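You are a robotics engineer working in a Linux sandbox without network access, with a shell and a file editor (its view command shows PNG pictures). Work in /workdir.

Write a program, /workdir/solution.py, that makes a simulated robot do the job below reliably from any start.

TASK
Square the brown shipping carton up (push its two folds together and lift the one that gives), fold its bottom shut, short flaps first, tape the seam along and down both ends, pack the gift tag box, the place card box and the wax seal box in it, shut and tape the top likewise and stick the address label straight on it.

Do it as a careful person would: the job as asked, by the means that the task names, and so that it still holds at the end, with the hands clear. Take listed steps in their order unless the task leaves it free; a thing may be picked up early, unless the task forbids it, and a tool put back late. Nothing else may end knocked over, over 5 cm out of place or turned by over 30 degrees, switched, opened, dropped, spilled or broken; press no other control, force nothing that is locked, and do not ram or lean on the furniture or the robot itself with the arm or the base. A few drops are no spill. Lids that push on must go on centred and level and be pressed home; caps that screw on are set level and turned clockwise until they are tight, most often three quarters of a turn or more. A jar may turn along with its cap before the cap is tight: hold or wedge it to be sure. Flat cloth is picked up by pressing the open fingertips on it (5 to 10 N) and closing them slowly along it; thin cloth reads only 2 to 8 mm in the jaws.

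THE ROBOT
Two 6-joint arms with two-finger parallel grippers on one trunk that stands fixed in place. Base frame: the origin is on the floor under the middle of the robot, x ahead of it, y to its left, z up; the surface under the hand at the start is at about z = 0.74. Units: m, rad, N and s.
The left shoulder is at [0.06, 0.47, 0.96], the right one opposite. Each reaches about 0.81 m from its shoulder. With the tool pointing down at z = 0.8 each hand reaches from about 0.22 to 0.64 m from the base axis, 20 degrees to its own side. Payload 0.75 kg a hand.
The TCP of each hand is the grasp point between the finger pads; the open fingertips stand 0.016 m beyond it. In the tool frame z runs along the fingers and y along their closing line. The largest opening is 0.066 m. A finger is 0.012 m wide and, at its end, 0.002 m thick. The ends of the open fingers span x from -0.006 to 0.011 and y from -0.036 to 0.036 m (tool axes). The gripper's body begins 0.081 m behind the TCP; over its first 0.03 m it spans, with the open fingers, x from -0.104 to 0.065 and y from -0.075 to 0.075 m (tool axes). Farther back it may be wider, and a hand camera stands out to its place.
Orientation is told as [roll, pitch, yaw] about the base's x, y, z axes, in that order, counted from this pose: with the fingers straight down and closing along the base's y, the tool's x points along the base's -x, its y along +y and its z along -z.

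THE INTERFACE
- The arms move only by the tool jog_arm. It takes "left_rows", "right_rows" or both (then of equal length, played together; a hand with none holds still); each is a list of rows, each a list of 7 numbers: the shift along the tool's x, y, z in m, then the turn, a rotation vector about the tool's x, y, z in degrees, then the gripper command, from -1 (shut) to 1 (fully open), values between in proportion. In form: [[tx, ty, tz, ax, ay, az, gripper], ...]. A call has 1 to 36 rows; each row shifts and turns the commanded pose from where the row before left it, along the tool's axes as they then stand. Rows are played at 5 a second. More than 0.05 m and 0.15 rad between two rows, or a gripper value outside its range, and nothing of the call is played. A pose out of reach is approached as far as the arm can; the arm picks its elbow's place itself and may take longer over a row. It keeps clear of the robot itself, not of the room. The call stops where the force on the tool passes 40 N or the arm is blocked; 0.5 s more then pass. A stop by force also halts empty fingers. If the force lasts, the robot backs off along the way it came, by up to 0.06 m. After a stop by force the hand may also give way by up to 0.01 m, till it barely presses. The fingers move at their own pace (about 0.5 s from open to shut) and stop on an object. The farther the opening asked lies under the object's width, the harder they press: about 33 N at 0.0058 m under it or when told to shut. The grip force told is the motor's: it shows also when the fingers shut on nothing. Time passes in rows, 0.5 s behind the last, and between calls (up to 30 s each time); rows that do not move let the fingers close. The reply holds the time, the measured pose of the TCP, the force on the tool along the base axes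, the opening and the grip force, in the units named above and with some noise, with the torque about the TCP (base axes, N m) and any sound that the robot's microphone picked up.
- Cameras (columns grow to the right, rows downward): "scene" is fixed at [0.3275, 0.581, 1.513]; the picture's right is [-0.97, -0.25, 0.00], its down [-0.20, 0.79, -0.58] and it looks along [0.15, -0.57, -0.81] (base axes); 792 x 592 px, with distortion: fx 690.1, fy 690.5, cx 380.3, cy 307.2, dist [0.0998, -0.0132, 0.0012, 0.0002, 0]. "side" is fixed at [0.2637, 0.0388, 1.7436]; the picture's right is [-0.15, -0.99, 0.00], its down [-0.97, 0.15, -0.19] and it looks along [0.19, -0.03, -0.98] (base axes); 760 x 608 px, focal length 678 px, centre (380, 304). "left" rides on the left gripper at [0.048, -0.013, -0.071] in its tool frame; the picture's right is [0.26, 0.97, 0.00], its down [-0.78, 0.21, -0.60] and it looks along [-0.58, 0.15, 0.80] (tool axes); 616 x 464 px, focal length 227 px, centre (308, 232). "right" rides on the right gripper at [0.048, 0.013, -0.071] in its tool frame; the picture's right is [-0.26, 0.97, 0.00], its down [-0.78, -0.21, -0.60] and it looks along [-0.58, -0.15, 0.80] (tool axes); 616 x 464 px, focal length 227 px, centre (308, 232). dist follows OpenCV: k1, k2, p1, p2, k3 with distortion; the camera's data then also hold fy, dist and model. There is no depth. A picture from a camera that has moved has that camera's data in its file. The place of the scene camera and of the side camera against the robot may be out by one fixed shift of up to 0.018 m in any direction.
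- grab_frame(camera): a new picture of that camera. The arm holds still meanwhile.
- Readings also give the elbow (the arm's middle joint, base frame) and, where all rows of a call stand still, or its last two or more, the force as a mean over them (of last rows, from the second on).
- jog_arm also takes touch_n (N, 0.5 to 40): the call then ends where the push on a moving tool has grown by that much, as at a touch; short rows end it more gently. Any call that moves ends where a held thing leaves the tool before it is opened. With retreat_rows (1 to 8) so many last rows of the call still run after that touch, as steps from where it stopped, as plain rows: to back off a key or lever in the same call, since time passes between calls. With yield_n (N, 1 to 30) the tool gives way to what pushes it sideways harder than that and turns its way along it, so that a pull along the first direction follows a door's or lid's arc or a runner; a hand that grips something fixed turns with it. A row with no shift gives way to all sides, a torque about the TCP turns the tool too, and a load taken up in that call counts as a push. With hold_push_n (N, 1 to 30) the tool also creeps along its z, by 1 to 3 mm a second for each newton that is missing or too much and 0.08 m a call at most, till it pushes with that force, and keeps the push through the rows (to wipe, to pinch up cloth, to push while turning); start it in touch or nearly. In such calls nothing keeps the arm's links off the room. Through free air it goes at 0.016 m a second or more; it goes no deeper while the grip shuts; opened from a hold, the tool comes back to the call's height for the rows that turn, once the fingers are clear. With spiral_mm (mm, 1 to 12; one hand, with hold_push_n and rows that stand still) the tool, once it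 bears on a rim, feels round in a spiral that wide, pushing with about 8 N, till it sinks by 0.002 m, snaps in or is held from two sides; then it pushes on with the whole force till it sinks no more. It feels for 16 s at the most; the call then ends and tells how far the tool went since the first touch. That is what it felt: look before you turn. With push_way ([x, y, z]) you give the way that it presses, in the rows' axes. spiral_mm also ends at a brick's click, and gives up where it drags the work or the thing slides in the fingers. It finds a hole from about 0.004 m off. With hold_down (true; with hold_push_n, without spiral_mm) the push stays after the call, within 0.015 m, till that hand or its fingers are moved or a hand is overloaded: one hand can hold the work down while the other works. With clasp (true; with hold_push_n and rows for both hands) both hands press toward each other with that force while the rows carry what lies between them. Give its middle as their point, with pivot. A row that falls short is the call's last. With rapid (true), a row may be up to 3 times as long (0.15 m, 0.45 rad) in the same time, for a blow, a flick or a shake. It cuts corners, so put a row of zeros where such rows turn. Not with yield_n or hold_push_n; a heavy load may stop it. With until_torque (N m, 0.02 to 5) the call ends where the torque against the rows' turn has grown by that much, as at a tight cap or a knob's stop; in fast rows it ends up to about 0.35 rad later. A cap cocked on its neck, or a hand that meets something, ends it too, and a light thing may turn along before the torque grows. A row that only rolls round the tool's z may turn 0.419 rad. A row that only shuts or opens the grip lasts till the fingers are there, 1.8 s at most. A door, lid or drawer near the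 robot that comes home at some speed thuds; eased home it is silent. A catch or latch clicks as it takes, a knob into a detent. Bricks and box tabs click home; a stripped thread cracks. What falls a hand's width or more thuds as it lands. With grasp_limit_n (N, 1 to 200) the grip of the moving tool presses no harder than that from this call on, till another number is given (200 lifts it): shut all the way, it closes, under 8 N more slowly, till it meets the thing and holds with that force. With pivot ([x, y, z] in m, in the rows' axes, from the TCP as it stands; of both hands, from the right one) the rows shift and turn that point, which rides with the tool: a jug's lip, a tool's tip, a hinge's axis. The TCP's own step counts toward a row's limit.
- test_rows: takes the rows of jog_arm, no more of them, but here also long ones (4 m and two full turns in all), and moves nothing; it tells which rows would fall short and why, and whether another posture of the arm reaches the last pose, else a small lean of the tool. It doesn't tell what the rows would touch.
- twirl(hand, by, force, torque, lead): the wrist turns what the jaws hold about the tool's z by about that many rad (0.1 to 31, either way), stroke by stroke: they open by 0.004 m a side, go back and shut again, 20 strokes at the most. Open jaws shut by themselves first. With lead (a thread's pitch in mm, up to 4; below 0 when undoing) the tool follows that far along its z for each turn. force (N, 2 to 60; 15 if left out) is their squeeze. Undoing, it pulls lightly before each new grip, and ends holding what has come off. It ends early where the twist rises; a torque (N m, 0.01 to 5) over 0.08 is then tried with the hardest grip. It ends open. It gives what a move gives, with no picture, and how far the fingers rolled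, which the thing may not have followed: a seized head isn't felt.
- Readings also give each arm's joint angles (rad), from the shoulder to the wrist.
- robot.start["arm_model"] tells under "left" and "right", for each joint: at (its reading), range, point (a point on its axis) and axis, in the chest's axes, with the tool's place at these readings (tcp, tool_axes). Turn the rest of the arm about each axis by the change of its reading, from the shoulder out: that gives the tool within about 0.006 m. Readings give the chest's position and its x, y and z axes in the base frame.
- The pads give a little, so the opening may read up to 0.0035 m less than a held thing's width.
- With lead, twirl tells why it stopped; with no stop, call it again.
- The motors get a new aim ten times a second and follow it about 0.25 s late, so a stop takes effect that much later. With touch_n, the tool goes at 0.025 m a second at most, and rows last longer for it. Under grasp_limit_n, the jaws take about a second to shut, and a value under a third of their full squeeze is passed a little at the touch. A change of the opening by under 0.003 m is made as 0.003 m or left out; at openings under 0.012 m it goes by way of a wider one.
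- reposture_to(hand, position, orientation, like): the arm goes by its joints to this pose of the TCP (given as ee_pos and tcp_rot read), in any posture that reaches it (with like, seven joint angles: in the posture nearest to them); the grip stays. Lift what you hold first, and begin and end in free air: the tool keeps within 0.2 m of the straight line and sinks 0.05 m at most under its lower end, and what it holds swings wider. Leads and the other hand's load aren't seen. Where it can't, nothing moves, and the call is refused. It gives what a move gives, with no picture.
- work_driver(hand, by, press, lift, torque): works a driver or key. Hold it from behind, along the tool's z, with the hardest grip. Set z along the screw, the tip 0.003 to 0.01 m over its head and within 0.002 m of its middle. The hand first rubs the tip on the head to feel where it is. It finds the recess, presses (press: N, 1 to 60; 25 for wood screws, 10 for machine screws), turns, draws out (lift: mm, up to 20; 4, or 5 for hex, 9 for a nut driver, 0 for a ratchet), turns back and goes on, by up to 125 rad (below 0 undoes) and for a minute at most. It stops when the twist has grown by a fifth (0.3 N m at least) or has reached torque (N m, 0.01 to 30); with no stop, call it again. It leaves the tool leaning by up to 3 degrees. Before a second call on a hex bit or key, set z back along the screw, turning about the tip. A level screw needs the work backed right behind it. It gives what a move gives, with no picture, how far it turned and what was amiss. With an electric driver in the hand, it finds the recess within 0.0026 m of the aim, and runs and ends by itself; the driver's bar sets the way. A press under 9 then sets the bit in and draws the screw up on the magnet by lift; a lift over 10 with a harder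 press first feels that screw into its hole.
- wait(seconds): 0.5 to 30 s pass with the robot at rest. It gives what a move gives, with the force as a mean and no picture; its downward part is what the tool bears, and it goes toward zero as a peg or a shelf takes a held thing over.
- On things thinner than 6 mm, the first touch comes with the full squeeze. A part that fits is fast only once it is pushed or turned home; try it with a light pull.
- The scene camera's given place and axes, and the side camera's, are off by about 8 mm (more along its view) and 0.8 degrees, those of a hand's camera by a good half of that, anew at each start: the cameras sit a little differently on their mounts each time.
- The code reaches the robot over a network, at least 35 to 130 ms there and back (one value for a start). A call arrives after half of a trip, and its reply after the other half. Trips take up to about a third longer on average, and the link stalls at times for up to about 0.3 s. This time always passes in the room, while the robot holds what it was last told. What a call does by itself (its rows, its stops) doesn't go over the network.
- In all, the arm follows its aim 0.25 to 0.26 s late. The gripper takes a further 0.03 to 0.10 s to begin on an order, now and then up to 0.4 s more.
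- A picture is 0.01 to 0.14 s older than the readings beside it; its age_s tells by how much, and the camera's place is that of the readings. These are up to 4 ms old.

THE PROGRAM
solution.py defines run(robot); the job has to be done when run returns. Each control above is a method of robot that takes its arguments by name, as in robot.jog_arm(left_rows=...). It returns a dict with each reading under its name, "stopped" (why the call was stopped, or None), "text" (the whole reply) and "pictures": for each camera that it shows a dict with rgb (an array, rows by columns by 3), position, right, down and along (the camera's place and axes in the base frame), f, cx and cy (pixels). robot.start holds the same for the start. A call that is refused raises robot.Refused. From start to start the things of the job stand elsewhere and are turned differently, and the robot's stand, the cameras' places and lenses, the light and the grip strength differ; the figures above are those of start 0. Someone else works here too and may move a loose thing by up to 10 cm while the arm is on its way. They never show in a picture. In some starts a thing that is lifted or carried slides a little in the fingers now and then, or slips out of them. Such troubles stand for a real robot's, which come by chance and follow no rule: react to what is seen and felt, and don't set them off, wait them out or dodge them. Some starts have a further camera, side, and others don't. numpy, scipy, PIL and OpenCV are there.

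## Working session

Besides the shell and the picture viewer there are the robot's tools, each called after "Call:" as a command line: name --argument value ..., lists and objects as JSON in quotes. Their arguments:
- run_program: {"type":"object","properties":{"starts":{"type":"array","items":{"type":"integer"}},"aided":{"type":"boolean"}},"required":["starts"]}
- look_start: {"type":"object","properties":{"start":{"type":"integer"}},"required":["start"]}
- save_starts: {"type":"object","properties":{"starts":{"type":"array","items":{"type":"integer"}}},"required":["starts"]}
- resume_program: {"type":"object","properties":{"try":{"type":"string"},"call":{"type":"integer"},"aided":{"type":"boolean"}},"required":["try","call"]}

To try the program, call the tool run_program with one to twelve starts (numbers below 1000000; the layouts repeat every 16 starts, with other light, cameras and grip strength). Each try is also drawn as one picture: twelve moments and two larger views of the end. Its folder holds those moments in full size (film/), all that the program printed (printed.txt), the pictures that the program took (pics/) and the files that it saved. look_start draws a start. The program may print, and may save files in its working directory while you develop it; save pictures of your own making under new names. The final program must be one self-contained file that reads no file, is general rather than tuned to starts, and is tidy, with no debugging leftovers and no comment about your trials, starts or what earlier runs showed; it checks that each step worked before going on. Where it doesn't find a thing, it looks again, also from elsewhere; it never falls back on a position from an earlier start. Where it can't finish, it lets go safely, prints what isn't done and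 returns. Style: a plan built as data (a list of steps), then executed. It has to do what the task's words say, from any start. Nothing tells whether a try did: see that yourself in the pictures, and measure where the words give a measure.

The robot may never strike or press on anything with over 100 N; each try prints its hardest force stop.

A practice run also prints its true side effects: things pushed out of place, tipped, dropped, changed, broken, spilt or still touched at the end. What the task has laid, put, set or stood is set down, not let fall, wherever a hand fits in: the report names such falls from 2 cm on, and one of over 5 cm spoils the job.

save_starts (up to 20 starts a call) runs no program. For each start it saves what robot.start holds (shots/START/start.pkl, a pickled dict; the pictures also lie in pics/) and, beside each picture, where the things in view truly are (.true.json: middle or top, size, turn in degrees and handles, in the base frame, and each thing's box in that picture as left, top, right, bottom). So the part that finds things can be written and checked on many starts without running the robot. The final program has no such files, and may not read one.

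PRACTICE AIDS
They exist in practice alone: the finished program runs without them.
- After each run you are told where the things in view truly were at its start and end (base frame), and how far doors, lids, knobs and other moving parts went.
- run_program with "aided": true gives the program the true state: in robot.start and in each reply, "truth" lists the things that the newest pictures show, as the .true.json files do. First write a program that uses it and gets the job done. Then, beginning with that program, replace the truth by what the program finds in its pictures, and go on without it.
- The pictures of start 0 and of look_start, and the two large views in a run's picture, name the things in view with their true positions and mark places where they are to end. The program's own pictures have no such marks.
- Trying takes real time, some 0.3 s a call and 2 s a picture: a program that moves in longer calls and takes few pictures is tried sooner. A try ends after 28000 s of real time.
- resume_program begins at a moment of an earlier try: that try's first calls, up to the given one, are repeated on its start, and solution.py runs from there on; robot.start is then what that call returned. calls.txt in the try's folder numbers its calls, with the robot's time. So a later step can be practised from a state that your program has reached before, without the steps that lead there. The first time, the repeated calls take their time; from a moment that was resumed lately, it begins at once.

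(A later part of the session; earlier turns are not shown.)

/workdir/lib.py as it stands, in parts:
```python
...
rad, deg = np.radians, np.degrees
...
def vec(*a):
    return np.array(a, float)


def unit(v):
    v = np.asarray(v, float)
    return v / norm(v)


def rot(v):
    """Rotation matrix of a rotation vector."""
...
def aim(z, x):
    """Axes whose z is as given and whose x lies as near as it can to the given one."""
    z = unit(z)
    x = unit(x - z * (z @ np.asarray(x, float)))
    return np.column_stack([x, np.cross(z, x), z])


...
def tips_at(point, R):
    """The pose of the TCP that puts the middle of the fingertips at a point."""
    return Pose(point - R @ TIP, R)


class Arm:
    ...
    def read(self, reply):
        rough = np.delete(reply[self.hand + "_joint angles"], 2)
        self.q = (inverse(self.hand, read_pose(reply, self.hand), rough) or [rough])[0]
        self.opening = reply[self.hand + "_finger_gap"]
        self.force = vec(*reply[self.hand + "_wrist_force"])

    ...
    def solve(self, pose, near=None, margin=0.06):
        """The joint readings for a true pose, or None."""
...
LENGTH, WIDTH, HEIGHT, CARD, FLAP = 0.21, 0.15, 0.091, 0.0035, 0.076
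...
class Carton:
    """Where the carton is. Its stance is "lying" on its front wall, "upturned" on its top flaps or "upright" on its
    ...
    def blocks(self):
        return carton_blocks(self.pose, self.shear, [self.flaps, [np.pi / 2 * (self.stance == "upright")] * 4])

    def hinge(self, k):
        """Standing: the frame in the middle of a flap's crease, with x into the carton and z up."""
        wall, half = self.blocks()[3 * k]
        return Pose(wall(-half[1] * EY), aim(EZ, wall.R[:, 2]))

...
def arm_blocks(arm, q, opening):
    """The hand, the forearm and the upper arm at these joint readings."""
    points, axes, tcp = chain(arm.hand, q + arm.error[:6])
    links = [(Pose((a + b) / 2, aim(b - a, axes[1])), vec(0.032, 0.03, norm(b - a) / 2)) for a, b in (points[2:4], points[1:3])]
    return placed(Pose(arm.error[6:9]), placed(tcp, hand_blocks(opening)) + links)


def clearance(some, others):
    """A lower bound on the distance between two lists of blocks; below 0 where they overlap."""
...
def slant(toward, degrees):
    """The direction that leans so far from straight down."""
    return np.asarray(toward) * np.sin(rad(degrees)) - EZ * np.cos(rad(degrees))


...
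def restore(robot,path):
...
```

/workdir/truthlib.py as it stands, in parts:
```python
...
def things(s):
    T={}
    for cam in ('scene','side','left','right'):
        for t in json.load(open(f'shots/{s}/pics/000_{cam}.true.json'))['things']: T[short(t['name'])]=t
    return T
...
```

View /workdir/start0/pics/000_scene.png

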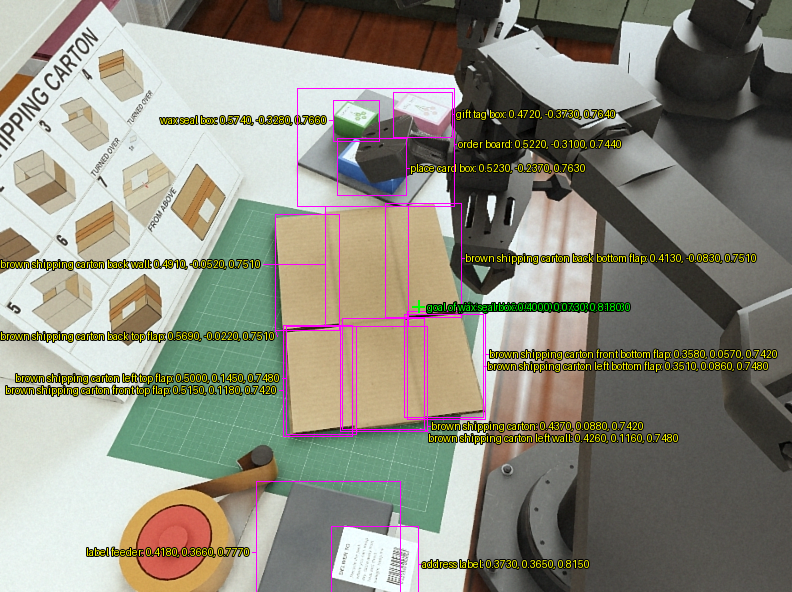

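```bash
cd /workdir && cat src/b_vis.py; python3 - <<'EOF'
from truthlib import things
t=things(15)
for k,v in (t.items() if isinstance(t,dict) else enumerate(t)): print(k,{a:b for a,b in v.items() if a not in('name','box')})
EOF
```

```text
# ---------------------------------------------------------------- pictures

def camera_pose(picture):
    axes = np.column_stack([picture["right"], picture["down"], picture["along"]])
    return Pose(picture["position"], Rotation.from_matrix(axes).as_matrix())


class View:
    """A picture with its camera. Its features are log brightness, log green/red and log green/blue."""

    def __init__(self, name, picture, pose, white=(5.45, 0, 0.02)):
        self.name, self.pose, self.rgb = name, pose, np.asarray(picture["rgb"])
        self.f = vec(picture["f"], picture.get("fy", picture["f"]))
        self.c = vec(picture["cx"], picture["cy"])
        self.dist = picture.get("dist")
        self.size = vec(*self.rgb.shape[1::-1])
        self.log = log = np.log(cv2.GaussianBlur(self.rgb.astype(np.float32), (0, 0), 0.6) + 12)
        self.feat = np.dstack([log.mean(2), log[..., 1] - log[..., 0], log[..., 1] - log[..., 2]])
        self.balance(white)

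    def balance(self, white):
        """Stacks the features, counted from those of the bare table, on the picture's own colours."""
        self.white, self.maps = white, {}
        self.stack = np.dstack([self.feat - np.float32(white), np.exp(self.log)])

    def depth(self, points):
        return (np.asarray(points) - self.pose.p) @ self.pose.R[:, 2]

    def project(self, points, pose=None):
        pose = pose or self.pose
        X = (np.asarray(points, float) - pose.p) @ pose.R
        xy = X[..., :2] / np.maximum(X[..., 2:], 1e-3)
        if self.dist is not None:
            k1, k2, p1, p2, k3 = self.dist
            x, y = xy[..., 0], xy[..., 1]
            r2 = np.minimum(x * x + y * y, 2.0)
            k = 1 + r2 * (k1 + r2 * (k2 + r2 * k3))
            xy = np.stack([x * k + 2 * p1 * x * y + p2 * (r2 + 2 * x * x),
                           y * k + p1 * (r2 + 2 * y * y) + 2 * p2 * x * y], -1)
        return xy * self.f + self.c

    def inside(self, uv, margin=2):
        return ((uv > margin) & (uv < self.size - 1 - margin)).all(-1)

    def sample(self, uv, image=None):
        image = self.feat if image is None else image
        flat = uv.reshape(-1, 2).astype(np.float32)
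        grid = np.vstack([flat, np.zeros((1000 - len(flat) % 1000, 2), np.float32)]).reshape(-1, 1000, 2)
        out = cv2.remap(image, grid[..., 0], grid[..., 1], cv2.INTER_LINEAR, borderMode=cv2.BORDER_REPLICATE)
        return out.reshape((-1,) + image.shape[2:])[:len(flat)].reshape(uv.shape[:-1] + image.shape[2:])

    def across(self, points, along, outward):
        """Where edge points lie in the picture, the edge's normal there, and pixels per metre along it."""
        uv = self.project(points)
        t = self.project(points + 1e-3 * along) - uv
        n = t[:, ::-1] * (-1, 1) / (norm(t, axis=1, keepdims=True) + 1e-12)
        k = ((self.project(points + 1e-3 * outward) - uv) * n).sum(1)
        return uv, n * np.where(k < 0, -1, 1)[:, None], np.abs(k) * 1e3

    def profile(self, uv, n, reach, image=None):
        """Half-pixel steps across an edge: the steps, what is seen there, and whether it is in the picture."""
        d = np.arange(-reach, reach + 0.01, 0.5)
        line = uv[:, None] + d[None, :, None] * n[:, None]
        t = (n[:, ::-1] * (-1.5, 1.5))[:, None]
        return d, sum(self.sample(line + k * t, image) for k in (-1, 0, 1)) / 3, self.inside(line)


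def peak(d, score):
    """Place and height of each row's highest score."""
    k = np.clip(score.argmax(1), 1, len(d) - 2)
    a, b, c = (score[np.arange(len(k)), k + j] for j in (-1, 0, 1))
    return d[k] + 0.5 * np.clip(0.5 * (a - c) / np.minimum(a - 2 * b + c, -1e-9), -1, 1), b * (b >= a) * (b >= c)


def along_lines(lines, step):
    """Points on (from, to, outward) lines, with the lines' directions and outward directions."""
    out = []
    for a, b, outward in lines:
        a, b = np.asarray(a, float), np.asarray(b, float)
        k = max(2, round(norm(b - a) / step))
        out.append([a + (b - a) * ((np.arange(k) + 0.5) / k)[:, None], np.tile(unit(b - a), (k, 1)),
                    np.tile(vec(*outward), (k, 1))])
    return [np.vstack(part) for part in zip(*out)]


def soften(r):
    """Residuals whose squares sum to a Cauchy loss."""
    return np.sign(r) * np.sqrt(np.log1p(r * r))


def table_grid(xs, ys, z):
    X, Y = np.meshgrid(xs, ys, indexing="ij")
    return np.stack([X, Y, np.full_like(X, z)], -1)


# ---------------------------------------------------------------- the cutting mat, as a ruler for all cameras

MAT_HALF = vec(0.2, 0.22, 0)
MAT_RIM = along_lines([((k * 0.2, -0.22, 0), (k * 0.2, 0.22, 0), (k, 0, 0)) for k in (1, -1)]
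                      + [((-0.2, k * 0.22, 0), (0.2, k * 0.22, 0), (0, k, 0)) for k in (1, -1)], 0.005)
MAT_GRID = along_lines([((x, -0.2, 0), (x, 0.2, 0), EX) for x in np.arange(-0.18, 0.18, 0.05)]
                       + [((-0.18, y, 0), (0.18, y, 0), EY) for y in np.arange(-0.2, 0.21, 0.05)], 0.01)


def find_mat(views):
    """Middle of the mat: the place that holds the most green and the least bare table."""
    grid = table_grid(np.arange(0.1, 1.0, 0.004), np.arange(-0.5, 0.5, 0.004), TABLE)
    score = np.zeros(grid.shape[:2], np.float32)
    for view in views:
        uv = view.project(grid)
        f = view.sample(uv)
        bare = (f[..., 0] > 4.9) & (np.abs(f[..., 1]) < 0.1) & (f[..., 2] < 0.15)
        score += ((f[..., 1] > 0.18) * 1.0 - bare) * view.inside(uv) / len(views)
    score = cv2.boxFilter(score, -1, (110, 100))
    return grid[np.unravel_index(score.argmax(), score.shape)] if score.max() > 0.08 else None


def mat_marks(view, mat, reach, grid):
    """Points of the mat's rim or grid lines, with where they are seen and the normal there."""
    points, along, outward = MAT_GRID if grid else MAT_RIM
    points = points + mat
    uv, n, scale = view.across(points, along, outward)
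    ok = view.inside(uv, 6 if grid else -reach) & (view.depth(points) > 0.03) & (scale > (300 if grid else 100))
    points, uv, n = points[ok], uv[ok], n[ok]
    if not len(points):
        return points, uv, n
    d, f, seen = view.profile(uv, n, reach + 3)
    if grid:
        a, mid, b = f[:, 2:-10], f[:, 6:-6], f[:, 10:-2]
        good = (np.minimum(a[..., 1], b[..., 1]) > 0.15) & (np.abs(a[..., 0] - b[..., 0]) < 0.12)
        score = (mid[..., 0] - 0.5 * (a[..., 0] + b[..., 0])) / 0.03
    else:
        a, b, light = f[:, :-12], f[:, 12:], np.exp(f[..., 0])
        good = ((a[..., 1] - b[..., 1] > 0.12) & (a[..., 1] > 0.1) & (b[..., 0] - a[..., 0] > 0.15)
                & (b[..., 2] < 0.17) & seen[:, :-12] & seen[:, 12:])
        score = (light[:, 7:-5] - light[:, 5:-7]) / 6
    off, height = peak(d[6:-6], score * good)
    return points[height > 1], (uv + off[:, None] * n)[height > 1], n[height > 1]


def table_white(view, mat):
    """The features of the bare table round the mat."""
    points = mat + MAT_RIM[0] + 0.015 * MAT_RIM[2]
    uv = view.project(points)
    f = view.sample(uv)[view.inside(uv) & (view.depth(points) > 0.03)]
    f = f[(f[:, 0] > 4.6) & (np.abs(f[:, 1]) < 0.13) & (np.abs(f[:, 2]) < 0.16)]
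    return np.median(f[f[:, 0] >= np.median(f[:, 0])], 0) if len(f) > 20 else view.white


def align_to_mat(view, mat, shift, turn, reaches):
    """Moves the view's camera so that the mat fits. Returns the fit's information matrix, or None."""
    given, x = view.pose, np.zeros(6)

    def moved(x):
        return Pose(given.p + x[:3], rot(x[3:]) @ given.R)

    def misses(x):
        return ((view.project(points, moved(x)) - uv) * n).sum(1)

    for reach in reaches:
        marks = [mat_marks(view, mat, reach, grid) for grid in ((False, True) if reach <= 3 else (False,))]
        points, uv, n = (np.vstack(part) for part in zip(*marks))
        if len(points) < 25:
            view.pose = given
            return None
        fit = least_squares(lambda x: np.r_[0.5 * soften(misses(x) / max(0.4, reach / 6)), x[:3] / shift, x[3:] / turn],
                            x, x_scale=[0.01] * 3 + [0.03] * 3, max_nfev=30)
        x = fit.x
        view.pose = moved(x)
    if np.mean(np.abs(misses(x)) < 0.7) < 0.85:
        view.pose = given
        return None
    view.grid_marks = len(marks[-1][0])
    return fit.jac.T @ fit.jac


C {'centre': [0.482, 0.034, 0.742], 'size': [0.21, 0.091, 0.004], 'yaw': -87.0, 'tilt': 0, 'foot_top_z': [0.74, 0.743]}
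gift_tag_box {'centre': [0.605, -0.354, 0.764], 'size': [0.05, 0.085, 0.032], 'yaw': -165.0, 'tilt': 0, 'foot_top_z': [0.748, 0.78]}
C_inside {'top': [0.443, 0.032, 0.818], 'size': [0.198, 0.138], 'yaw': -87.0}
place_card_box {'centre': [0.462, -0.381, 0.763], 'size': [0.054, 0.1, 0.03], 'yaw': -165.0, 'tilt': 0, 'foot_top_z': [0.748, 0.778]}
wax_seal_box {'centre': [0.513, -0.29, 0.766], 'size': [0.045, 0.06, 0.036], 'yaw': -165.0, 'tilt': 0, 'foot_top_z': [0.748, 0.784]}
address_label {'centre': [0.383, 0.266, 0.815], 'size': [0.05, 0.076, 0.0], 'yaw': -103.0, 'tilt': 0, 'foot_top_z': [0.815, 0.816]}
C_left_bottom_flap {'centre': [0.401, 0.06, 0.748], 'handles': [[0.372, 0.034, 0.749]], 'moves': 'turns', 'axis': [0.05, -1.0, 0.03], 'pivot': [0.439, 0.062, 0.748], 'now': 0.0, 'shut_open': [90.0, 0.0]}
C_front_bottom_flap {'centre': [0.399, 0.029, 0.742], 'handles': [[0.367, 0.062, 0.742]], 'moves': 'turns', 'axis': [-0.05, 1.0, 0.0], 'pivot': [0.437, 0.031, 0.742], 'now': 0.0, 'shut_open': [90.0, 0.0]}
C_left_wall {'centre': [0.481, 0.064, 0.748], 'moves': 'turns', 'axis': [-1.0, -0.05, 0.0], 'pivot': [0.485, -0.011, 0.749], 'now': 2.0, 'shut_open': [90.0, 0.0]}
label_feeder {'centre': [0.427, 0.256, 0.777], 'size': [0.12, 0.118, 0.075], 'yaw': -103.0, 'tilt': 0, 'foot_top_z': [0.74, 0.815]}
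C_back_bottom_flap {'centre': [0.406, -0.12, 0.751], 'handles': [[0.378, -0.156, 0.751]], 'moves': 'turns', 'axis': [0.05, -1.0, 0.0], 'pivot': [0.444, -0.118, 0.751], 'now': 0.0, 'shut_open': [90.0, 0.0]}
C_left_top_flap {'centre': [0.561, 0.068, 0.748], 'handles': [[0.59, 0.069, 0.748]], 'moves': 'turns', 'axis': [-0.05, 1.0, -0.03], 'pivot': [0.522, 0.066, 0.748], 'now': 0.0, 'shut_open': [90.0, 0.0]}
C_front_top_flap {'centre': [0.566, 0.038, 0.742], 'handles': [[0.596, 0.039, 0.742]], 'moves': 'turns', 'axis': [0.05, -1.0, 0.0], 'pivot': [0.528, 0.036, 0.742], 'now': 0.0, 'shut_open': [90.0, 0.0]}
C_back_wall {'centre': [0.49, -0.116, 0.751], 'moves': 'turns', 'axis': [-1.0, -0.05, 0.0], 'pivot': [0.495, -0.221, 0.749], 'now': 178.0, 'shut_open': [90.0, 0.0]}
C_back_top_flap {'centre': [0.574, -0.112, 0.751], 'handles': [[0.603, -0.11, 0.751]], 'moves': 'turns', 'axis': [-0.05, 1.0, 0.0], 'pivot': [0.535, -0.114, 0.751], 'now': 0.0, 'shut_open': [90.0, 0.0]}
red_tape_gun {'centre': [0.58, 0.33, 0.769], 'size': [0.307, 0.125, 0.058], 'yaw': -90.0, 'tilt': 0, 'foot_top_z': [0.74, 0.798], 'handles': [[0.563, 0.424, 0.769]]}
```

```bash
cd /workdir && cat > fold.py <<'EOF'
def pressing(point, normal, R, finger=0.0):
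    return tips_at(point + normal * (np.abs(normal @ R)[:2] @ (0.005, 0.0015 if finger else 0.003)) - finger * R[:, 1], R)
def flap_face(c, k, angle, radius, off=0.0):
    H, t = c.hinge(k), rad(angle)
    normal = H.R @ vec(-np.cos(t), 0, np.sin(t))
    return H(radius * vec(np.sin(t), 0, np.cos(t))) + (CARD / 2 + off) * normal, normal
def fold_poses(c,H,F,back=8,wH=0.046):
    s=H.side; inward=s*c.u; own,other=(3,1) if s>0 else (1,3)
    def hold(angle,r,lean,w,off=0):
        R=aim(rot(rad(back)*c.u)@slant(inward,lean),-c.w); p,n=flap_face(c,own,angle,r,off)
        return pressing(p+w*c.w,n,R,-0.0345*np.sign(R[:,1]@inward))
    def short(angle,r,lean,w,off=0):
        p,n=flap_face(c,other,angle,r,off); return pressing(p+w*c.w,n,aim(slant(-inward,lean),inward))
    def near(angle,off=0):
        toward=unit(c.w-0.8*inward); p,n=flap_face(c,0,angle,0.06,off)
        return pressing(p+np.interp(angle,[30,90],[0.015,0.04])*inward,n,aim(slant(toward,48),-toward))
    def far(angle,off=0):
        p,n=flap_face(c,2,angle,np.interp(angle,[0,90],[0.062,0.056]),off)
        return pressing(p-np.interp(angle,[30,90],[0.0,0.04])*inward,n,aim(slant(inward,42),-c.w))
    return own,other,hold,short,near,far
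EOF
cat > t.py <<'EOF'
exec(open('lib.py').read()); exec(open('fold.py').read())
rig=restore(None,'runs/055_start15/ck_packed.pkl'); L,R=rig.left,rig.right
for a in (L,R): a.error[:]=0
def check(c,tag,fl,H,PH,gH,F,PF):
    qH=H.solve(PH,vec(0,0,0,0,1.3,0)); qF=F.solve(PF,vec(0,0,0,0,1.3,0))
    if qH is None or qF is None: print(tag,'unreach',qH is None,qF is None); return
    A=arm_blocks(H,qH,gH); B=arm_blocks(F,qF,0.002); bl=Carton(c.stance,np.r_[c.x[:4],rad(fl)]).blocks()
    f=lambda X:[X[2],X[3],X[6],X[7]]+X[8:]
    print(f'{tag:10s} HF {clearance(A,B)*1e3:4.0f} Hc {clearance(f(A),bl)*1e3:4.0f} Fc {clearance(f(B),bl)*1e3:4.0f}',np.round(deg(qH)),np.round(deg(qF)))
for st,x,H,F in (('upright',(0.4126,0.0066,-75.7),L,R),('upturned',(0.475,0.06,-80),L,R)):
    c=Carton(st,np.r_[x[:2],rad(x[2]),rad(90)]); own,other,hold,short,near,far=fold_poses(c,H,F); print(st,x)
    def fl(a,b,n=0,f=0): v=np.zeros(4); v[own]=a; v[other]=b; v[0]=n; v[2]=f; return v
    for th,r,lean,w,wf in ((0,.06,45,.02,.01),(30,.06,40,.02,.01),(60,.06,35,.03,0),(90,.062,30,.04,-0.01),(100,.071,25,.046,-0.01),(100,.072,9,.046,-0.01)):
        check(c,f'short{th}',fl(th,th),H,hold(th,r,lean,w),0.066,F,short(th,np.interp(th,[0,90],[.06,.045]),np.interp(th,[0,90],[50,42]),wf))
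    PH=hold(100,.072,9,.046)
    for th in (0,20,40,60,90): check(c,f'near{th}',fl(100,92,th),H,PH,0.066,F,near(th))
    for th in (0,30,60,90): check(c,f'far{th}',fl(90,90,90,th),H,far(th),0.002,F,near(90))
EOF
python3 t.py
```

```text
upright (0.4126, 0.0066, -75.7)
short0     HF  137 Hc   15 Fc   14 [ 38.  14. 111.  58.  25.   7.] [  26.   34.   85.   57.   63. -106.]
short30    HF   85 Hc   19 Fc   18 [ 42.  19. 102.  38.  26.  29.] [  31.   36.   82.   55.   60. -102.]
short60    HF   56 Hc   19 Fc   18 [44. 27. 92. 25. 29. 42.] [  34.   37.   84.   53.   56. -101.]
short90    HF   38 Hc    9 Fc    3 [45. 34. 85. 16. 33. 50.] [  35.   37.   86.   52.   53. -101.]
short100   HF   30 Hc    4 Fc   -3 [46. 39. 77.  9. 39. 56.] [  35.   38.   86.   52.   52. -101.]
short100   HF   14 Hc    4 Fc   -3 [49. 50. 54. -3. 65. 65.] [  35.   38.   86.   52.   52. -101.]
near0      HF   52 Hc    4 Fc    4 [49. 50. 54. -3. 65. 65.] [ 60.  15. 115. -71.   6.  76.]
near20     HF   30 Hc    4 Fc    8 [49. 50. 54. -3. 65. 65.] [ 58.  17. 112. -52.   5.  55.]
near40     HF   18 Hc    4 Fc   11 [49. 50. 54. -3. 65. 65.] [ 55.  20. 109. -38.   3.  39.]
near60     HF   10 Hc    4 Fc   10 [49. 50. 54. -3. 65. 65.] [ 53.  23. 109. -13.   1.  13.]
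near90     HF   20 Hc    4 Fc    6 [49. 50. 54. -3. 65. 65.] [ 51.  27. 109. -23.  -4.  21.]
far0       HF   76 Hc  -10 Fc    6 [37. 36. 76. 40. 40. 26.] [ 51.  27. 109. -23.  -4.  21.]
far30      HF   53 Hc   -7 Fc    6 [40. 33. 83. 42. 36. 25.] [ 51.  27. 109. -23.  -4.  21.]
far60      HF   52 Hc   -1 Fc    6 [41. 30. 93. 50. 30. 17.] [ 51.  27. 109. -23.  -4.  21.]
far90      HF   62 Hc    6 Fc    6 [ 40.  30. 100.  60.  27.   4.] [ 51.  27. 109. -23.  -4.  21.]
upturned (0.475, 0.06, -80)
short0     HF  137 Hc   15 Fc   14 [25. 14. 95. 46. 47. 12.] [ 29.  41.  57.  50.  70. -84.]
short30    HF   85 Hc   19 Fc   18 [30. 19. 87. 35. 47. 24.] [ 33.  45.  51.  46.  70. -78.]
short60    HF   56 Hc   19 Fc   18 [33. 26. 79. 27. 49. 32.] [ 35.  46.  52.  44.  67. -77.]
short90    HF   38 Hc    9 Fc    3 [35. 32. 72. 20. 51. 37.] [ 37.  45.  56.  42.  64. -77.]
short100   HF   30 Hc    4 Fc   -3 [36. 37. 64. 14. 56. 43.] [ 37.  46.  57.  42.  63. -78.]
short100   HF   14 Hc    4 Fc   -3 [41. 50. 40. -0. 78. 52.] [ 37.  46.  57.  42.  63. -78.]
near0      HF   52 Hc    4 Fc    4 [41. 50. 40. -0. 78. 52.] [ 59.  21.  89. -19.  24.  24.]
near20     HF   30 Hc    4 Fc    8 [41. 50. 40. -0. 78. 52.] [ 57.  24.  84. -15.  24.  19.]
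near40     HF   18 Hc    4 Fc   11 [41. 50. 40. -0. 78. 52.] [ 55.  27.  82. -11.  24.  14.]
near60     HF   10 Hc    4 Fc   10 [41. 50. 40. -0. 78. 52.] [53. 29. 82. -8. 22. 10.]
near90     HF   20 Hc    4 Fc    6 [41. 50. 40. -0. 78. 52.] [51. 31. 84. -5. 17.  7.]
far0       HF   76 Hc  -10 Fc    6 [28. 40. 54. 37. 62. 27.] [51. 31. 84. -5. 17.  7.]
far30      HF   53 Hc   -7 Fc    6 [30. 34. 65. 38. 57. 25.] [51. 31. 84. -5. 17.  7.]
far60      HF   52 Hc   -1 Fc    6 [30. 29. 79. 42. 51. 19.] [51. 31. 84. -5. 17.  7.]
far90      HF   62 Hc    6 Fc    6 [29. 28. 87. 46. 46. 11.] [51. 31. 84. -5. 17.  7.]
```

```bash
cd /workdir && for r in 022 033 038 039 052 053; do echo "#### $r"; sed -n '/^RESUME=.*[0-9a-z]/,$p' runs/${r}_*/solution.py | awk 'f||/^RESUME=[^N]/{f=1;print}'; done
```

```text
#### 022
RESUME='/workdir/runs/017_start15/ck_cal.pkl'
def main(rig):
    L,R=rig.left,rig.right
    C=lying(rig.flat); u,v=C.R[:,0],C.R[:,1]; o=vec(*C.p[:2],TABLE)
    def tilt(d,t): return d*np.sin(rad(t))-EZ*np.cos(rad(t))
    def at(p,R,E): return Pose(p-R@E,R)
    EP,EM=vec(0.004,0,0.016),vec(-0.001,0,0.016)
    def RL(t): return aim(tilt(v,t),-u)
    def RR(t): return aim(tilt(-u,t),u)
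    pl=o+0.025*u-0.13*v; pr=o+0.262*u-0.03*v
    L.grip=-1; R.grip=-1; T=43
    rig.swing({L:at(pl+0.08*EZ,RL(T),EP),R:at(pr+0.08*EZ,RR(14),EM)})
    rig.move({L:at(pl+0.02*EZ,RL(T),EP),R:at(pr+0.02*EZ,RR(14),EM)}); rig.settle(L,R); say(rig,'above')
    rig.move({L:at(pl+0.008*EZ,RL(T),EP),R:at(pr+0.004*EZ,RR(14),EM)},0.05); say(rig,'down'); snap(rig,'side'); tcarton()
    def th(): return TRUTH['C_left_wall']['now']
    rig.move({L:at(pl+0.016*v+0.008*EZ,RL(T),EP)},0.02); say(rig,'wedge',L); tcarton(); snap(rig,'left','side')
    L.push=-8*EZ+1.5*v
    rig.move({L:at(pl+0.016*v+0.005*EZ,RL(T),EP)},0.02); say(rig,'press',L); tcarton(); snap(rig,'left','side')
    def arc(t,r=0.148): return o+(0.106+r*np.cos(rad(t)))*u+(r*np.sin(rad(t))-0.002)*EZ-0.03*v
    R.push=-3*u
    for t in (2,8,18,30,45,60):
        rig.move({R:at(arc(t),RR(14+t*0.8),EM)},0.05); say(rig,f'lift{t}',R); tcarton(th())
        if th()<t-12: snap(rig,'left','scene','side'); return
    def arc2(t,r=0.135): return o+0.105*u+0.0035*EZ+r*(np.cos(rad(t))*u+np.sin(rad(t))*EZ)+0.004*(np.sin(rad(t))*u-np.cos(rad(t))*EZ)-0.03*v
    R.push=-1*u
    snap(rig,'scene','side')
    checkpoint(rig,'sq')
    for top in (70,90,110,130,150):
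        rig.move({R:[at(arc2(t),RR(60),TIP) for t in range(70,top+1,10)]},0.08); say(rig,f'to{top}',R); tcarton(th())
        if th()<30: return
        if top in (90,130): snap(rig,'scene','side')
        for t in range(top-10,30,-10):
            rig.move({R:at(arc2(t),RR(60),TIP)},0.1); print('  back',t,th())
            if th()>t+12: break
#### 033
RESUME='/workdir/runs/032_start15/ck_squared.pkl'
def main(rig):
    L,R=rig.left,rig.right; W=vec(0.46,0,0)
    V=survey(rig,W); keep(V,'slant'); t=time.time()
    c,sc,sup=find_carton(V,'lying',rad(np.arange(10,101,15)),np.zeros(4),rig.mat,rad(-90)); print(cs(c),sc,sup,time.time()-t); tcarton()
    show(V,c.blocks(),c.level((0.03,0,0.05)))
    u,v=c.u,c.w; r=0.045
    p=c.pose((-0.105+r*np.cos(c.shear),0,r*np.sin(c.shear)+0.004)); RL=aim(slant(u,18),-u)
    rig.move({L:[tips_at(p+0.15*EZ-0.015*u,RL),tips_at(p-0.015*u,RL)]}); rig.settle(L)
    rig.move({L:tips_at(p+0.09*u,RL)},0.06); say(rig,'pushed',L)
    rig.move({L:tips_at(p+0.05*u+0.2*EZ,RL)})
    V=survey(rig,W)
    c,sc,sup=find_carton(V,'lying',rad(np.arange(10,101,15)),np.zeros(4),rig.mat,rad(-90)); print(cs(c),sc,sup); tcarton()
    show(V,c.blocks(),c.level((0.03,0,0.05)))
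    rig.carton=c; checkpoint(rig,'pushed')
    o,u,v=c.level.p,c.u,c.w
    def wall(t,r=0.135): 
        a=rad(t); return tips_at(o+0.105*u+CARD*EZ+r*(np.cos(a)*u+np.sin(a)*EZ)+0.004*(np.sin(a)*u-np.cos(a)*EZ),aim(slant(-u,min(60,15+0.8*t)),u))
    EP=vec(0.008,0,0.016); RL=aim(slant(v,53),-EZ); pin=Pose(o-0.107*v+CARD*EZ-RL@EP,RL); L.point=EP
    t0=deg(c.shear); R.grip=-1
    rig.move({L:[pin+(0.2*EZ-0.05*v),pin+(0.02*EZ-0.03*v)],R:[wall(t0)+(0.05*u+0.12*EZ),wall(t0)+0.04*u]}); rig.settle(L,R)
    rig.move({L:pin+0.008*EZ},0.08); rig.move({L:pin},0.04); L.push=-10*EZ; rig.move({L:pin+-0.001*EZ},0.02); say(rig,'pin',L); shot(rig,'left',pin.p,0.2,flip=True)
    R.push=-2*u
    rig.move({R:[wall(t) for t in np.linspace(t0,136,11)]},0.1); rig.call('wait',seconds=8); say(rig,'bent'); shot(rig,'side',o,0.5); tcarton()
    R.push=0*u
    rig.move({R:[wall(t) for t in (120,105,90,78)]},0.1)
    L.push=0*EZ; rig.move({L:[pin+0.008*EZ,pin+(0.03*EZ-0.04*v),pin+(0.2*EZ-0.06*v)],R:[R.goal,R.goal+(0.04*u+0.03*EZ),R.goal+(0.06*u+0.12*EZ)]})
    V=survey(rig,W); keep(V,'square')
    c,sc,sup=find_carton(V,'lying',rad(np.arange(10,101,15)),np.zeros(4),rig.mat,rad(-90)); print(cs(c),sc,sup); tcarton()
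    show(V[2:],c.blocks(),c.level((0.0,0,0.08)))
    rig.carton=c; checkpoint(rig,'square')
#### 038
RESUME='/workdir/runs/017_start15/ck_cal.pkl'
def main(rig):
    L,R=rig.left,rig.right
    C=lying(rig.flat); u,v=C.R[:,0],C.R[:,1]; o=vec(*C.p[:2],TABLE)
    for a in (L,R): a.grip=0.5
    for name,vv,d in (('wall',0,-0.03*v),('flap',-0.08,0.03*v)):
        P={L:tips_at(o-0.04*u+vv*v+0.007*EZ,aim(slant(u,20),-u)),R:tips_at(o+0.18*u+vv*v+0.007*EZ,aim(slant(-u,20),u))}
        rig.swing({a:p+0.08*EZ for a,p in P.items()}); rig.move({a:p+0.015*EZ for a,p in P.items()}); rig.settle(L,R)
        for a in P: a.push=-6*EZ
        rig.move(P,0.03); say(rig,name); tcarton()
        for k in (0.5,1):
            for a in P: a.push=-6*EZ+3*unit(d)
            rig.move({a:p+k*d for a,p in P.items()},0.03); say(rig,name); tcarton()
        for a in P: a.push=0*EZ
        rig.move({a:p+(d+0.05*EZ) for a,p in P.items()},0.1); tcarton()
#### 039
RESUME='/workdir/runs/033_start15/ck_square.pkl'
def main(rig):
    L,R=rig.left,rig.right
    c=Carton('lying',vec(0.5026,0.0175,rad(-84.3),rad(86.2)))
    u,v=c.u,c.w
    top=WIDTH*np.sin(c.shear)+CARD/2
    al=rad(25)
    G=tips_at(vec(-0.01,-0.1215+0.026,top),aim(vec(np.sin(al),np.cos(al),0),-vec(np.cos(al),-np.sin(al),0)))
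    P0=c.pose@G; back=-0.045*P0.R[:,2]
    L.grip=0.2
    rig.swing({L:L.solve(P0+(back+0.08*EZ),vec(0,0,0,-2,1.3,1))}); rig.move({L:P0+back}); rig.settle(L)
    rig.move({L:P0},0.08); say(rig,'at',L); shot(rig,'scene',P0.p,0.4,'at')
    rig.grip({L:-1},3); say(rig,'grip',L); tcarton()
    piv=vec(0,0.1215,-CARD); p0=c.pose(piv); p1=vec(0.44,0.03,TABLE)-0.078*v
    def held(th):
        Rm=c.pose.R@rot(-rad(th)*EX)
        s=np.clip(th/75,0,1)
        return Pose(p0+(p1-p0)*s-Rm@piv,Rm)@G
    for a,b in ((0,30),(30,60),(60,90)):
        rig.move({L:[held(t) for t in np.arange(a+5,b+1,5)]},0.1); say(rig,f'th{b}',L); shot(rig,'scene',vec(0.48,0,0.85),0.5,f'{b}'); tcarton()
    rig.grip({L:0.3},2); rig.move({L:L.goal+-0.06*L.goal.R[:,2]},0.1)
    views=survey(rig,vec(0.45,0.02))
    c,s=find_carton(views,'upturned',[rad(90)],[0]*4,vec(0.45,0.02),[c.x[2]]); print(cs(c),s); tcarton()
    show(views,c.blocks(),vec(0.45,0.02,0.85))
    rig.cx=c.x; checkpoint(rig,'stand')
#### 052
RESUME='/workdir/runs/046_start15/ck_taped.pkl'
def main(rig):
    L,R=rig.left,rig.right
    c=Carton('upturned',rig.cx); u,w=c.u,c.w
    P=vec(0,WIDTH/2+CARD,0); A=(L,R)
    def hand(a,th,back=0,off=0):
        F=(c.level+-back*w)@Pose(P,rot(-rad(th)*EX)); f=vec(a.side,0,0)
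        G=F(vec(-a.side*(LENGTH/2+CARD+off)-0.057/np.tan(c.shear),-WIDTH+0.015,0.15))
        b=rad(10); z=a.side*u*np.cos(b)-EZ*np.sin(b)
        return tips_at(G,aim(z,F.R@EY))
    def ez(tag): print(tag,[np.round((a.pose(TIP)-a.goal(TIP))*1e3,1) for a in A],[a.force for a in A],TRUTH['C_inside']['top'],[np.round(deg(a.aim)) for a in A])
    def press(F):
        for a in A: a.push=F*a.side*u
        rig.play({a:[a.aim]*2 for a in A})
    for a in A: a.grip=-1
    rig.swing({a:a.solve(hand(a,0,0,0.04)+0.1*EZ,vec(0,0,0,-1.3,-1.3,-1)) for a in A})
    rig.move({a:hand(a,0,0,0.015) for a in A}); rig.settle(L,R)
    rig.move({a:hand(a,0) for a in A},0.04); press(8); ez('clasp'); shot(rig,'scene',vec(0.44,0.04,0.88),0.6,'clasp')
    B=0.11
    rig.follow({a:[hand(a,t) for t in (4,8,12,16)] for a in A}); rig.move({a:hand(a,16,B) for a in A},0.1); ez('dragged'); shot(rig,'scene',vec(0.44,0.04,0.88),0.6,'dragged')
    rig.follow({a:[hand(a,t,B) for t in range(20,56,5)] for a in A}); ez('55'); shot(rig,'scene',vec(0.44,0.04,0.88),0.6,'55')
    rig.follow({a:[hand(a,t,B) for t in (60,65,70,75,80,84,87,90)] for a in A}); ez('90'); shot(rig,'scene',vec(0.44,0.04,0.88),0.6,'90')
    press(0)
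    rig.move({a:[hand(a,90,B,0.025),hand(a,90,B,0.04)+0.12*EZ] for a in A})
    views=survey(rig,c.x); keep(views,'tipped'); tcarton()
    mid=c.level.p+(0.0785-B+FLAP+HEIGHT/2)*w
    c,s=find_carton(views,'lying',[rad(90)],[0]*4,mid,[c.x[2]]); print(cs(c),s,mid); tcarton()
    show(views,c.blocks(),vec(0.45,0.02,0.85))
    rig.cx=c.x; checkpoint(rig,'tipped')
    u,v=c.u,c.w
    top=WIDTH*np.sin(c.shear)+CARD/2
    al=rad(25)
    G=tips_at(vec(-0.01,-0.1215+0.026,top),aim(vec(np.sin(al),np.cos(al),0),-vec(np.cos(al),-np.sin(al),0)))
    P0=c.pose@G; back=-0.045*P0.R[:,2]
    L.grip=0.2
    rig.swing({L:L.solve(P0+(back+0.08*EZ),vec(0,0,0,-2,1.3,1))}); rig.move({L:P0+back}); rig.settle(L)
    rig.move({L:P0},0.08); say(rig,'at',L); shot(rig,'scene',P0.p,0.4,'at')
    rig.grip({L:-1},3); say(rig,'grip',L); tcarton()
    piv=vec(0,0.049,-CARD); p0=c.pose(piv); p1=vec(0.41,0.0,TABLE)-0.078*v
    def held(th):
        Rm=c.pose.R@rot(-rad(th)*EX)
        s=np.clip((th-10)/55,0,1)
        return Pose(p0+(p1-p0)*s-Rm@piv,Rm)@G
    for a,b in ((0,45),(45,90)):
        rig.move({L:[held(t) for t in np.arange(a+5,b+1,5)]},0.1); say(rig,f'th{b}',L); shot(rig,'scene',vec(0.48,0,0.85),0.5,f'{b}'); tcarton()
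    rig.grip({L:0.3},2); rig.move({L:L.goal+-0.06*L.goal.R[:,2]},0.1)
    views=survey(rig,vec(0.42,0.02)); keep(views,'upright')
    c,s=find_carton(views,'upright',[rad(90)],[0]*4,vec(0.42,0.02),[c.x[2]]); print(cs(c),s); tcarton()
    show(views[1:2],c.blocks(),vec(0.42,0.02,0.85))
    rig.cx=c.x; checkpoint(rig,'upright')
#### 053
RESUME=(52,241)
def main(rig):
    L,R=rig.left,rig.right
    c=Carton('upturned',rig.cx); u,w=c.u,c.w
    P=vec(0,WIDTH/2+CARD,0); A=(L,R)
    def hand(a,th,back=0,off=0):
        F=(c.level+-back*w)@Pose(P,rot(-rad(th)*EX)); f=vec(a.side,0,0)
        G=F(vec(-a.side*(LENGTH/2+CARD+off)-0.057/np.tan(c.shear),-WIDTH+0.015,0.15))
        b=rad(10); z=a.side*u*np.cos(b)-EZ*np.sin(b)
        return tips_at(G,aim(z,F.R@EY))
    def ez(tag): print(tag,[np.round((a.pose(TIP)-a.goal(TIP))*1e3,1) for a in A],[a.force for a in A],TRUTH['C_inside']['top'],[np.round(deg(a.aim)) for a in A])
    def press(F):
        for a in A: a.push=F*a.side*u
        rig.play({a:[a.aim]*2 for a in A})
    B=0.15
    rig.move({a:hand(a,55,B) for a in A},0.08)
    rig.follow({a:[hand(a,t,B) for t in (60,65,70,75,80,84,87,90)] for a in A}); ez('90'); shot(rig,'scene',vec(0.44,0.04,0.88),0.6,'90')
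    press(0)
    rig.move({a:[hand(a,90,B,0.025),hand(a,90,B,0.04)+0.12*EZ] for a in A})
    views=survey(rig,c.x); keep(views,'tipped'); tcarton()
    mid=c.level.p+(0.0785-B+FLAP+HEIGHT/2)*w
    c,s=find_carton(views,'lying',[rad(90)],[0]*4,mid,[c.x[2]]); print(cs(c),s,mid); tcarton()
    show(views,c.blocks(),vec(0.45,0.02,0.85))
    rig.cx=c.x; checkpoint(rig,'tipped')
    u,v=c.u,c.w
    top=WIDTH*np.sin(c.shear)+CARD/2
    al=rad(25)
    G=tips_at(vec(-0.01,-0.1215+0.026,top),aim(vec(np.sin(al),np.cos(al),0),-vec(np.cos(al),-np.sin(al),0)))
    P0=c.pose@G; back=-0.045*P0.R[:,2]
    L.grip=0.2
    rig.swing({L:L.solve(P0+(back+0.08*EZ),vec(0,0,0,-2,1.3,1))}); rig.move({L:P0+back}); rig.settle(L)
    rig.move({L:P0},0.08); say(rig,'at',L); shot(rig,'scene',P0.p,0.4,'at')
    rig.grip({L:-1},3); say(rig,'grip',L); tcarton()
    piv=vec(0,0.049,-CARD); p0=c.pose(piv); p1=vec(0.41,0.0,TABLE)-0.078*v
    def held(th):
        Rm=c.pose.R@rot(-rad(th)*EX)
        s=np.clip((th-10)/55,0,1)
        return Pose(p0+(p1-p0)*s-Rm@piv,Rm)@G
    for a,b in ((0,45),(45,90)):
        rig.move({L:[held(t) for t in np.arange(a+5,b+1,5)]},0.1); say(rig,f'th{b}',L); shot(rig,'scene',vec(0.48,0,0.85),0.5,f'{b}'); tcarton()
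    rig.grip({L:0.3},2); rig.move({L:L.goal+-0.06*L.goal.R[:,2]},0.1)
    views=survey(rig,vec(0.42,0.02)); keep(views,'upright')
    c,s=find_carton(views,'upright',[rad(90)],[0]*4,vec(0.42,0.02),[c.x[2]]); print(cs(c),s); tcarton()
    show(views[1:2],c.blocks(),vec(0.42,0.02,0.85))
    rig.cx=c.x; checkpoint(rig,'upright')
```

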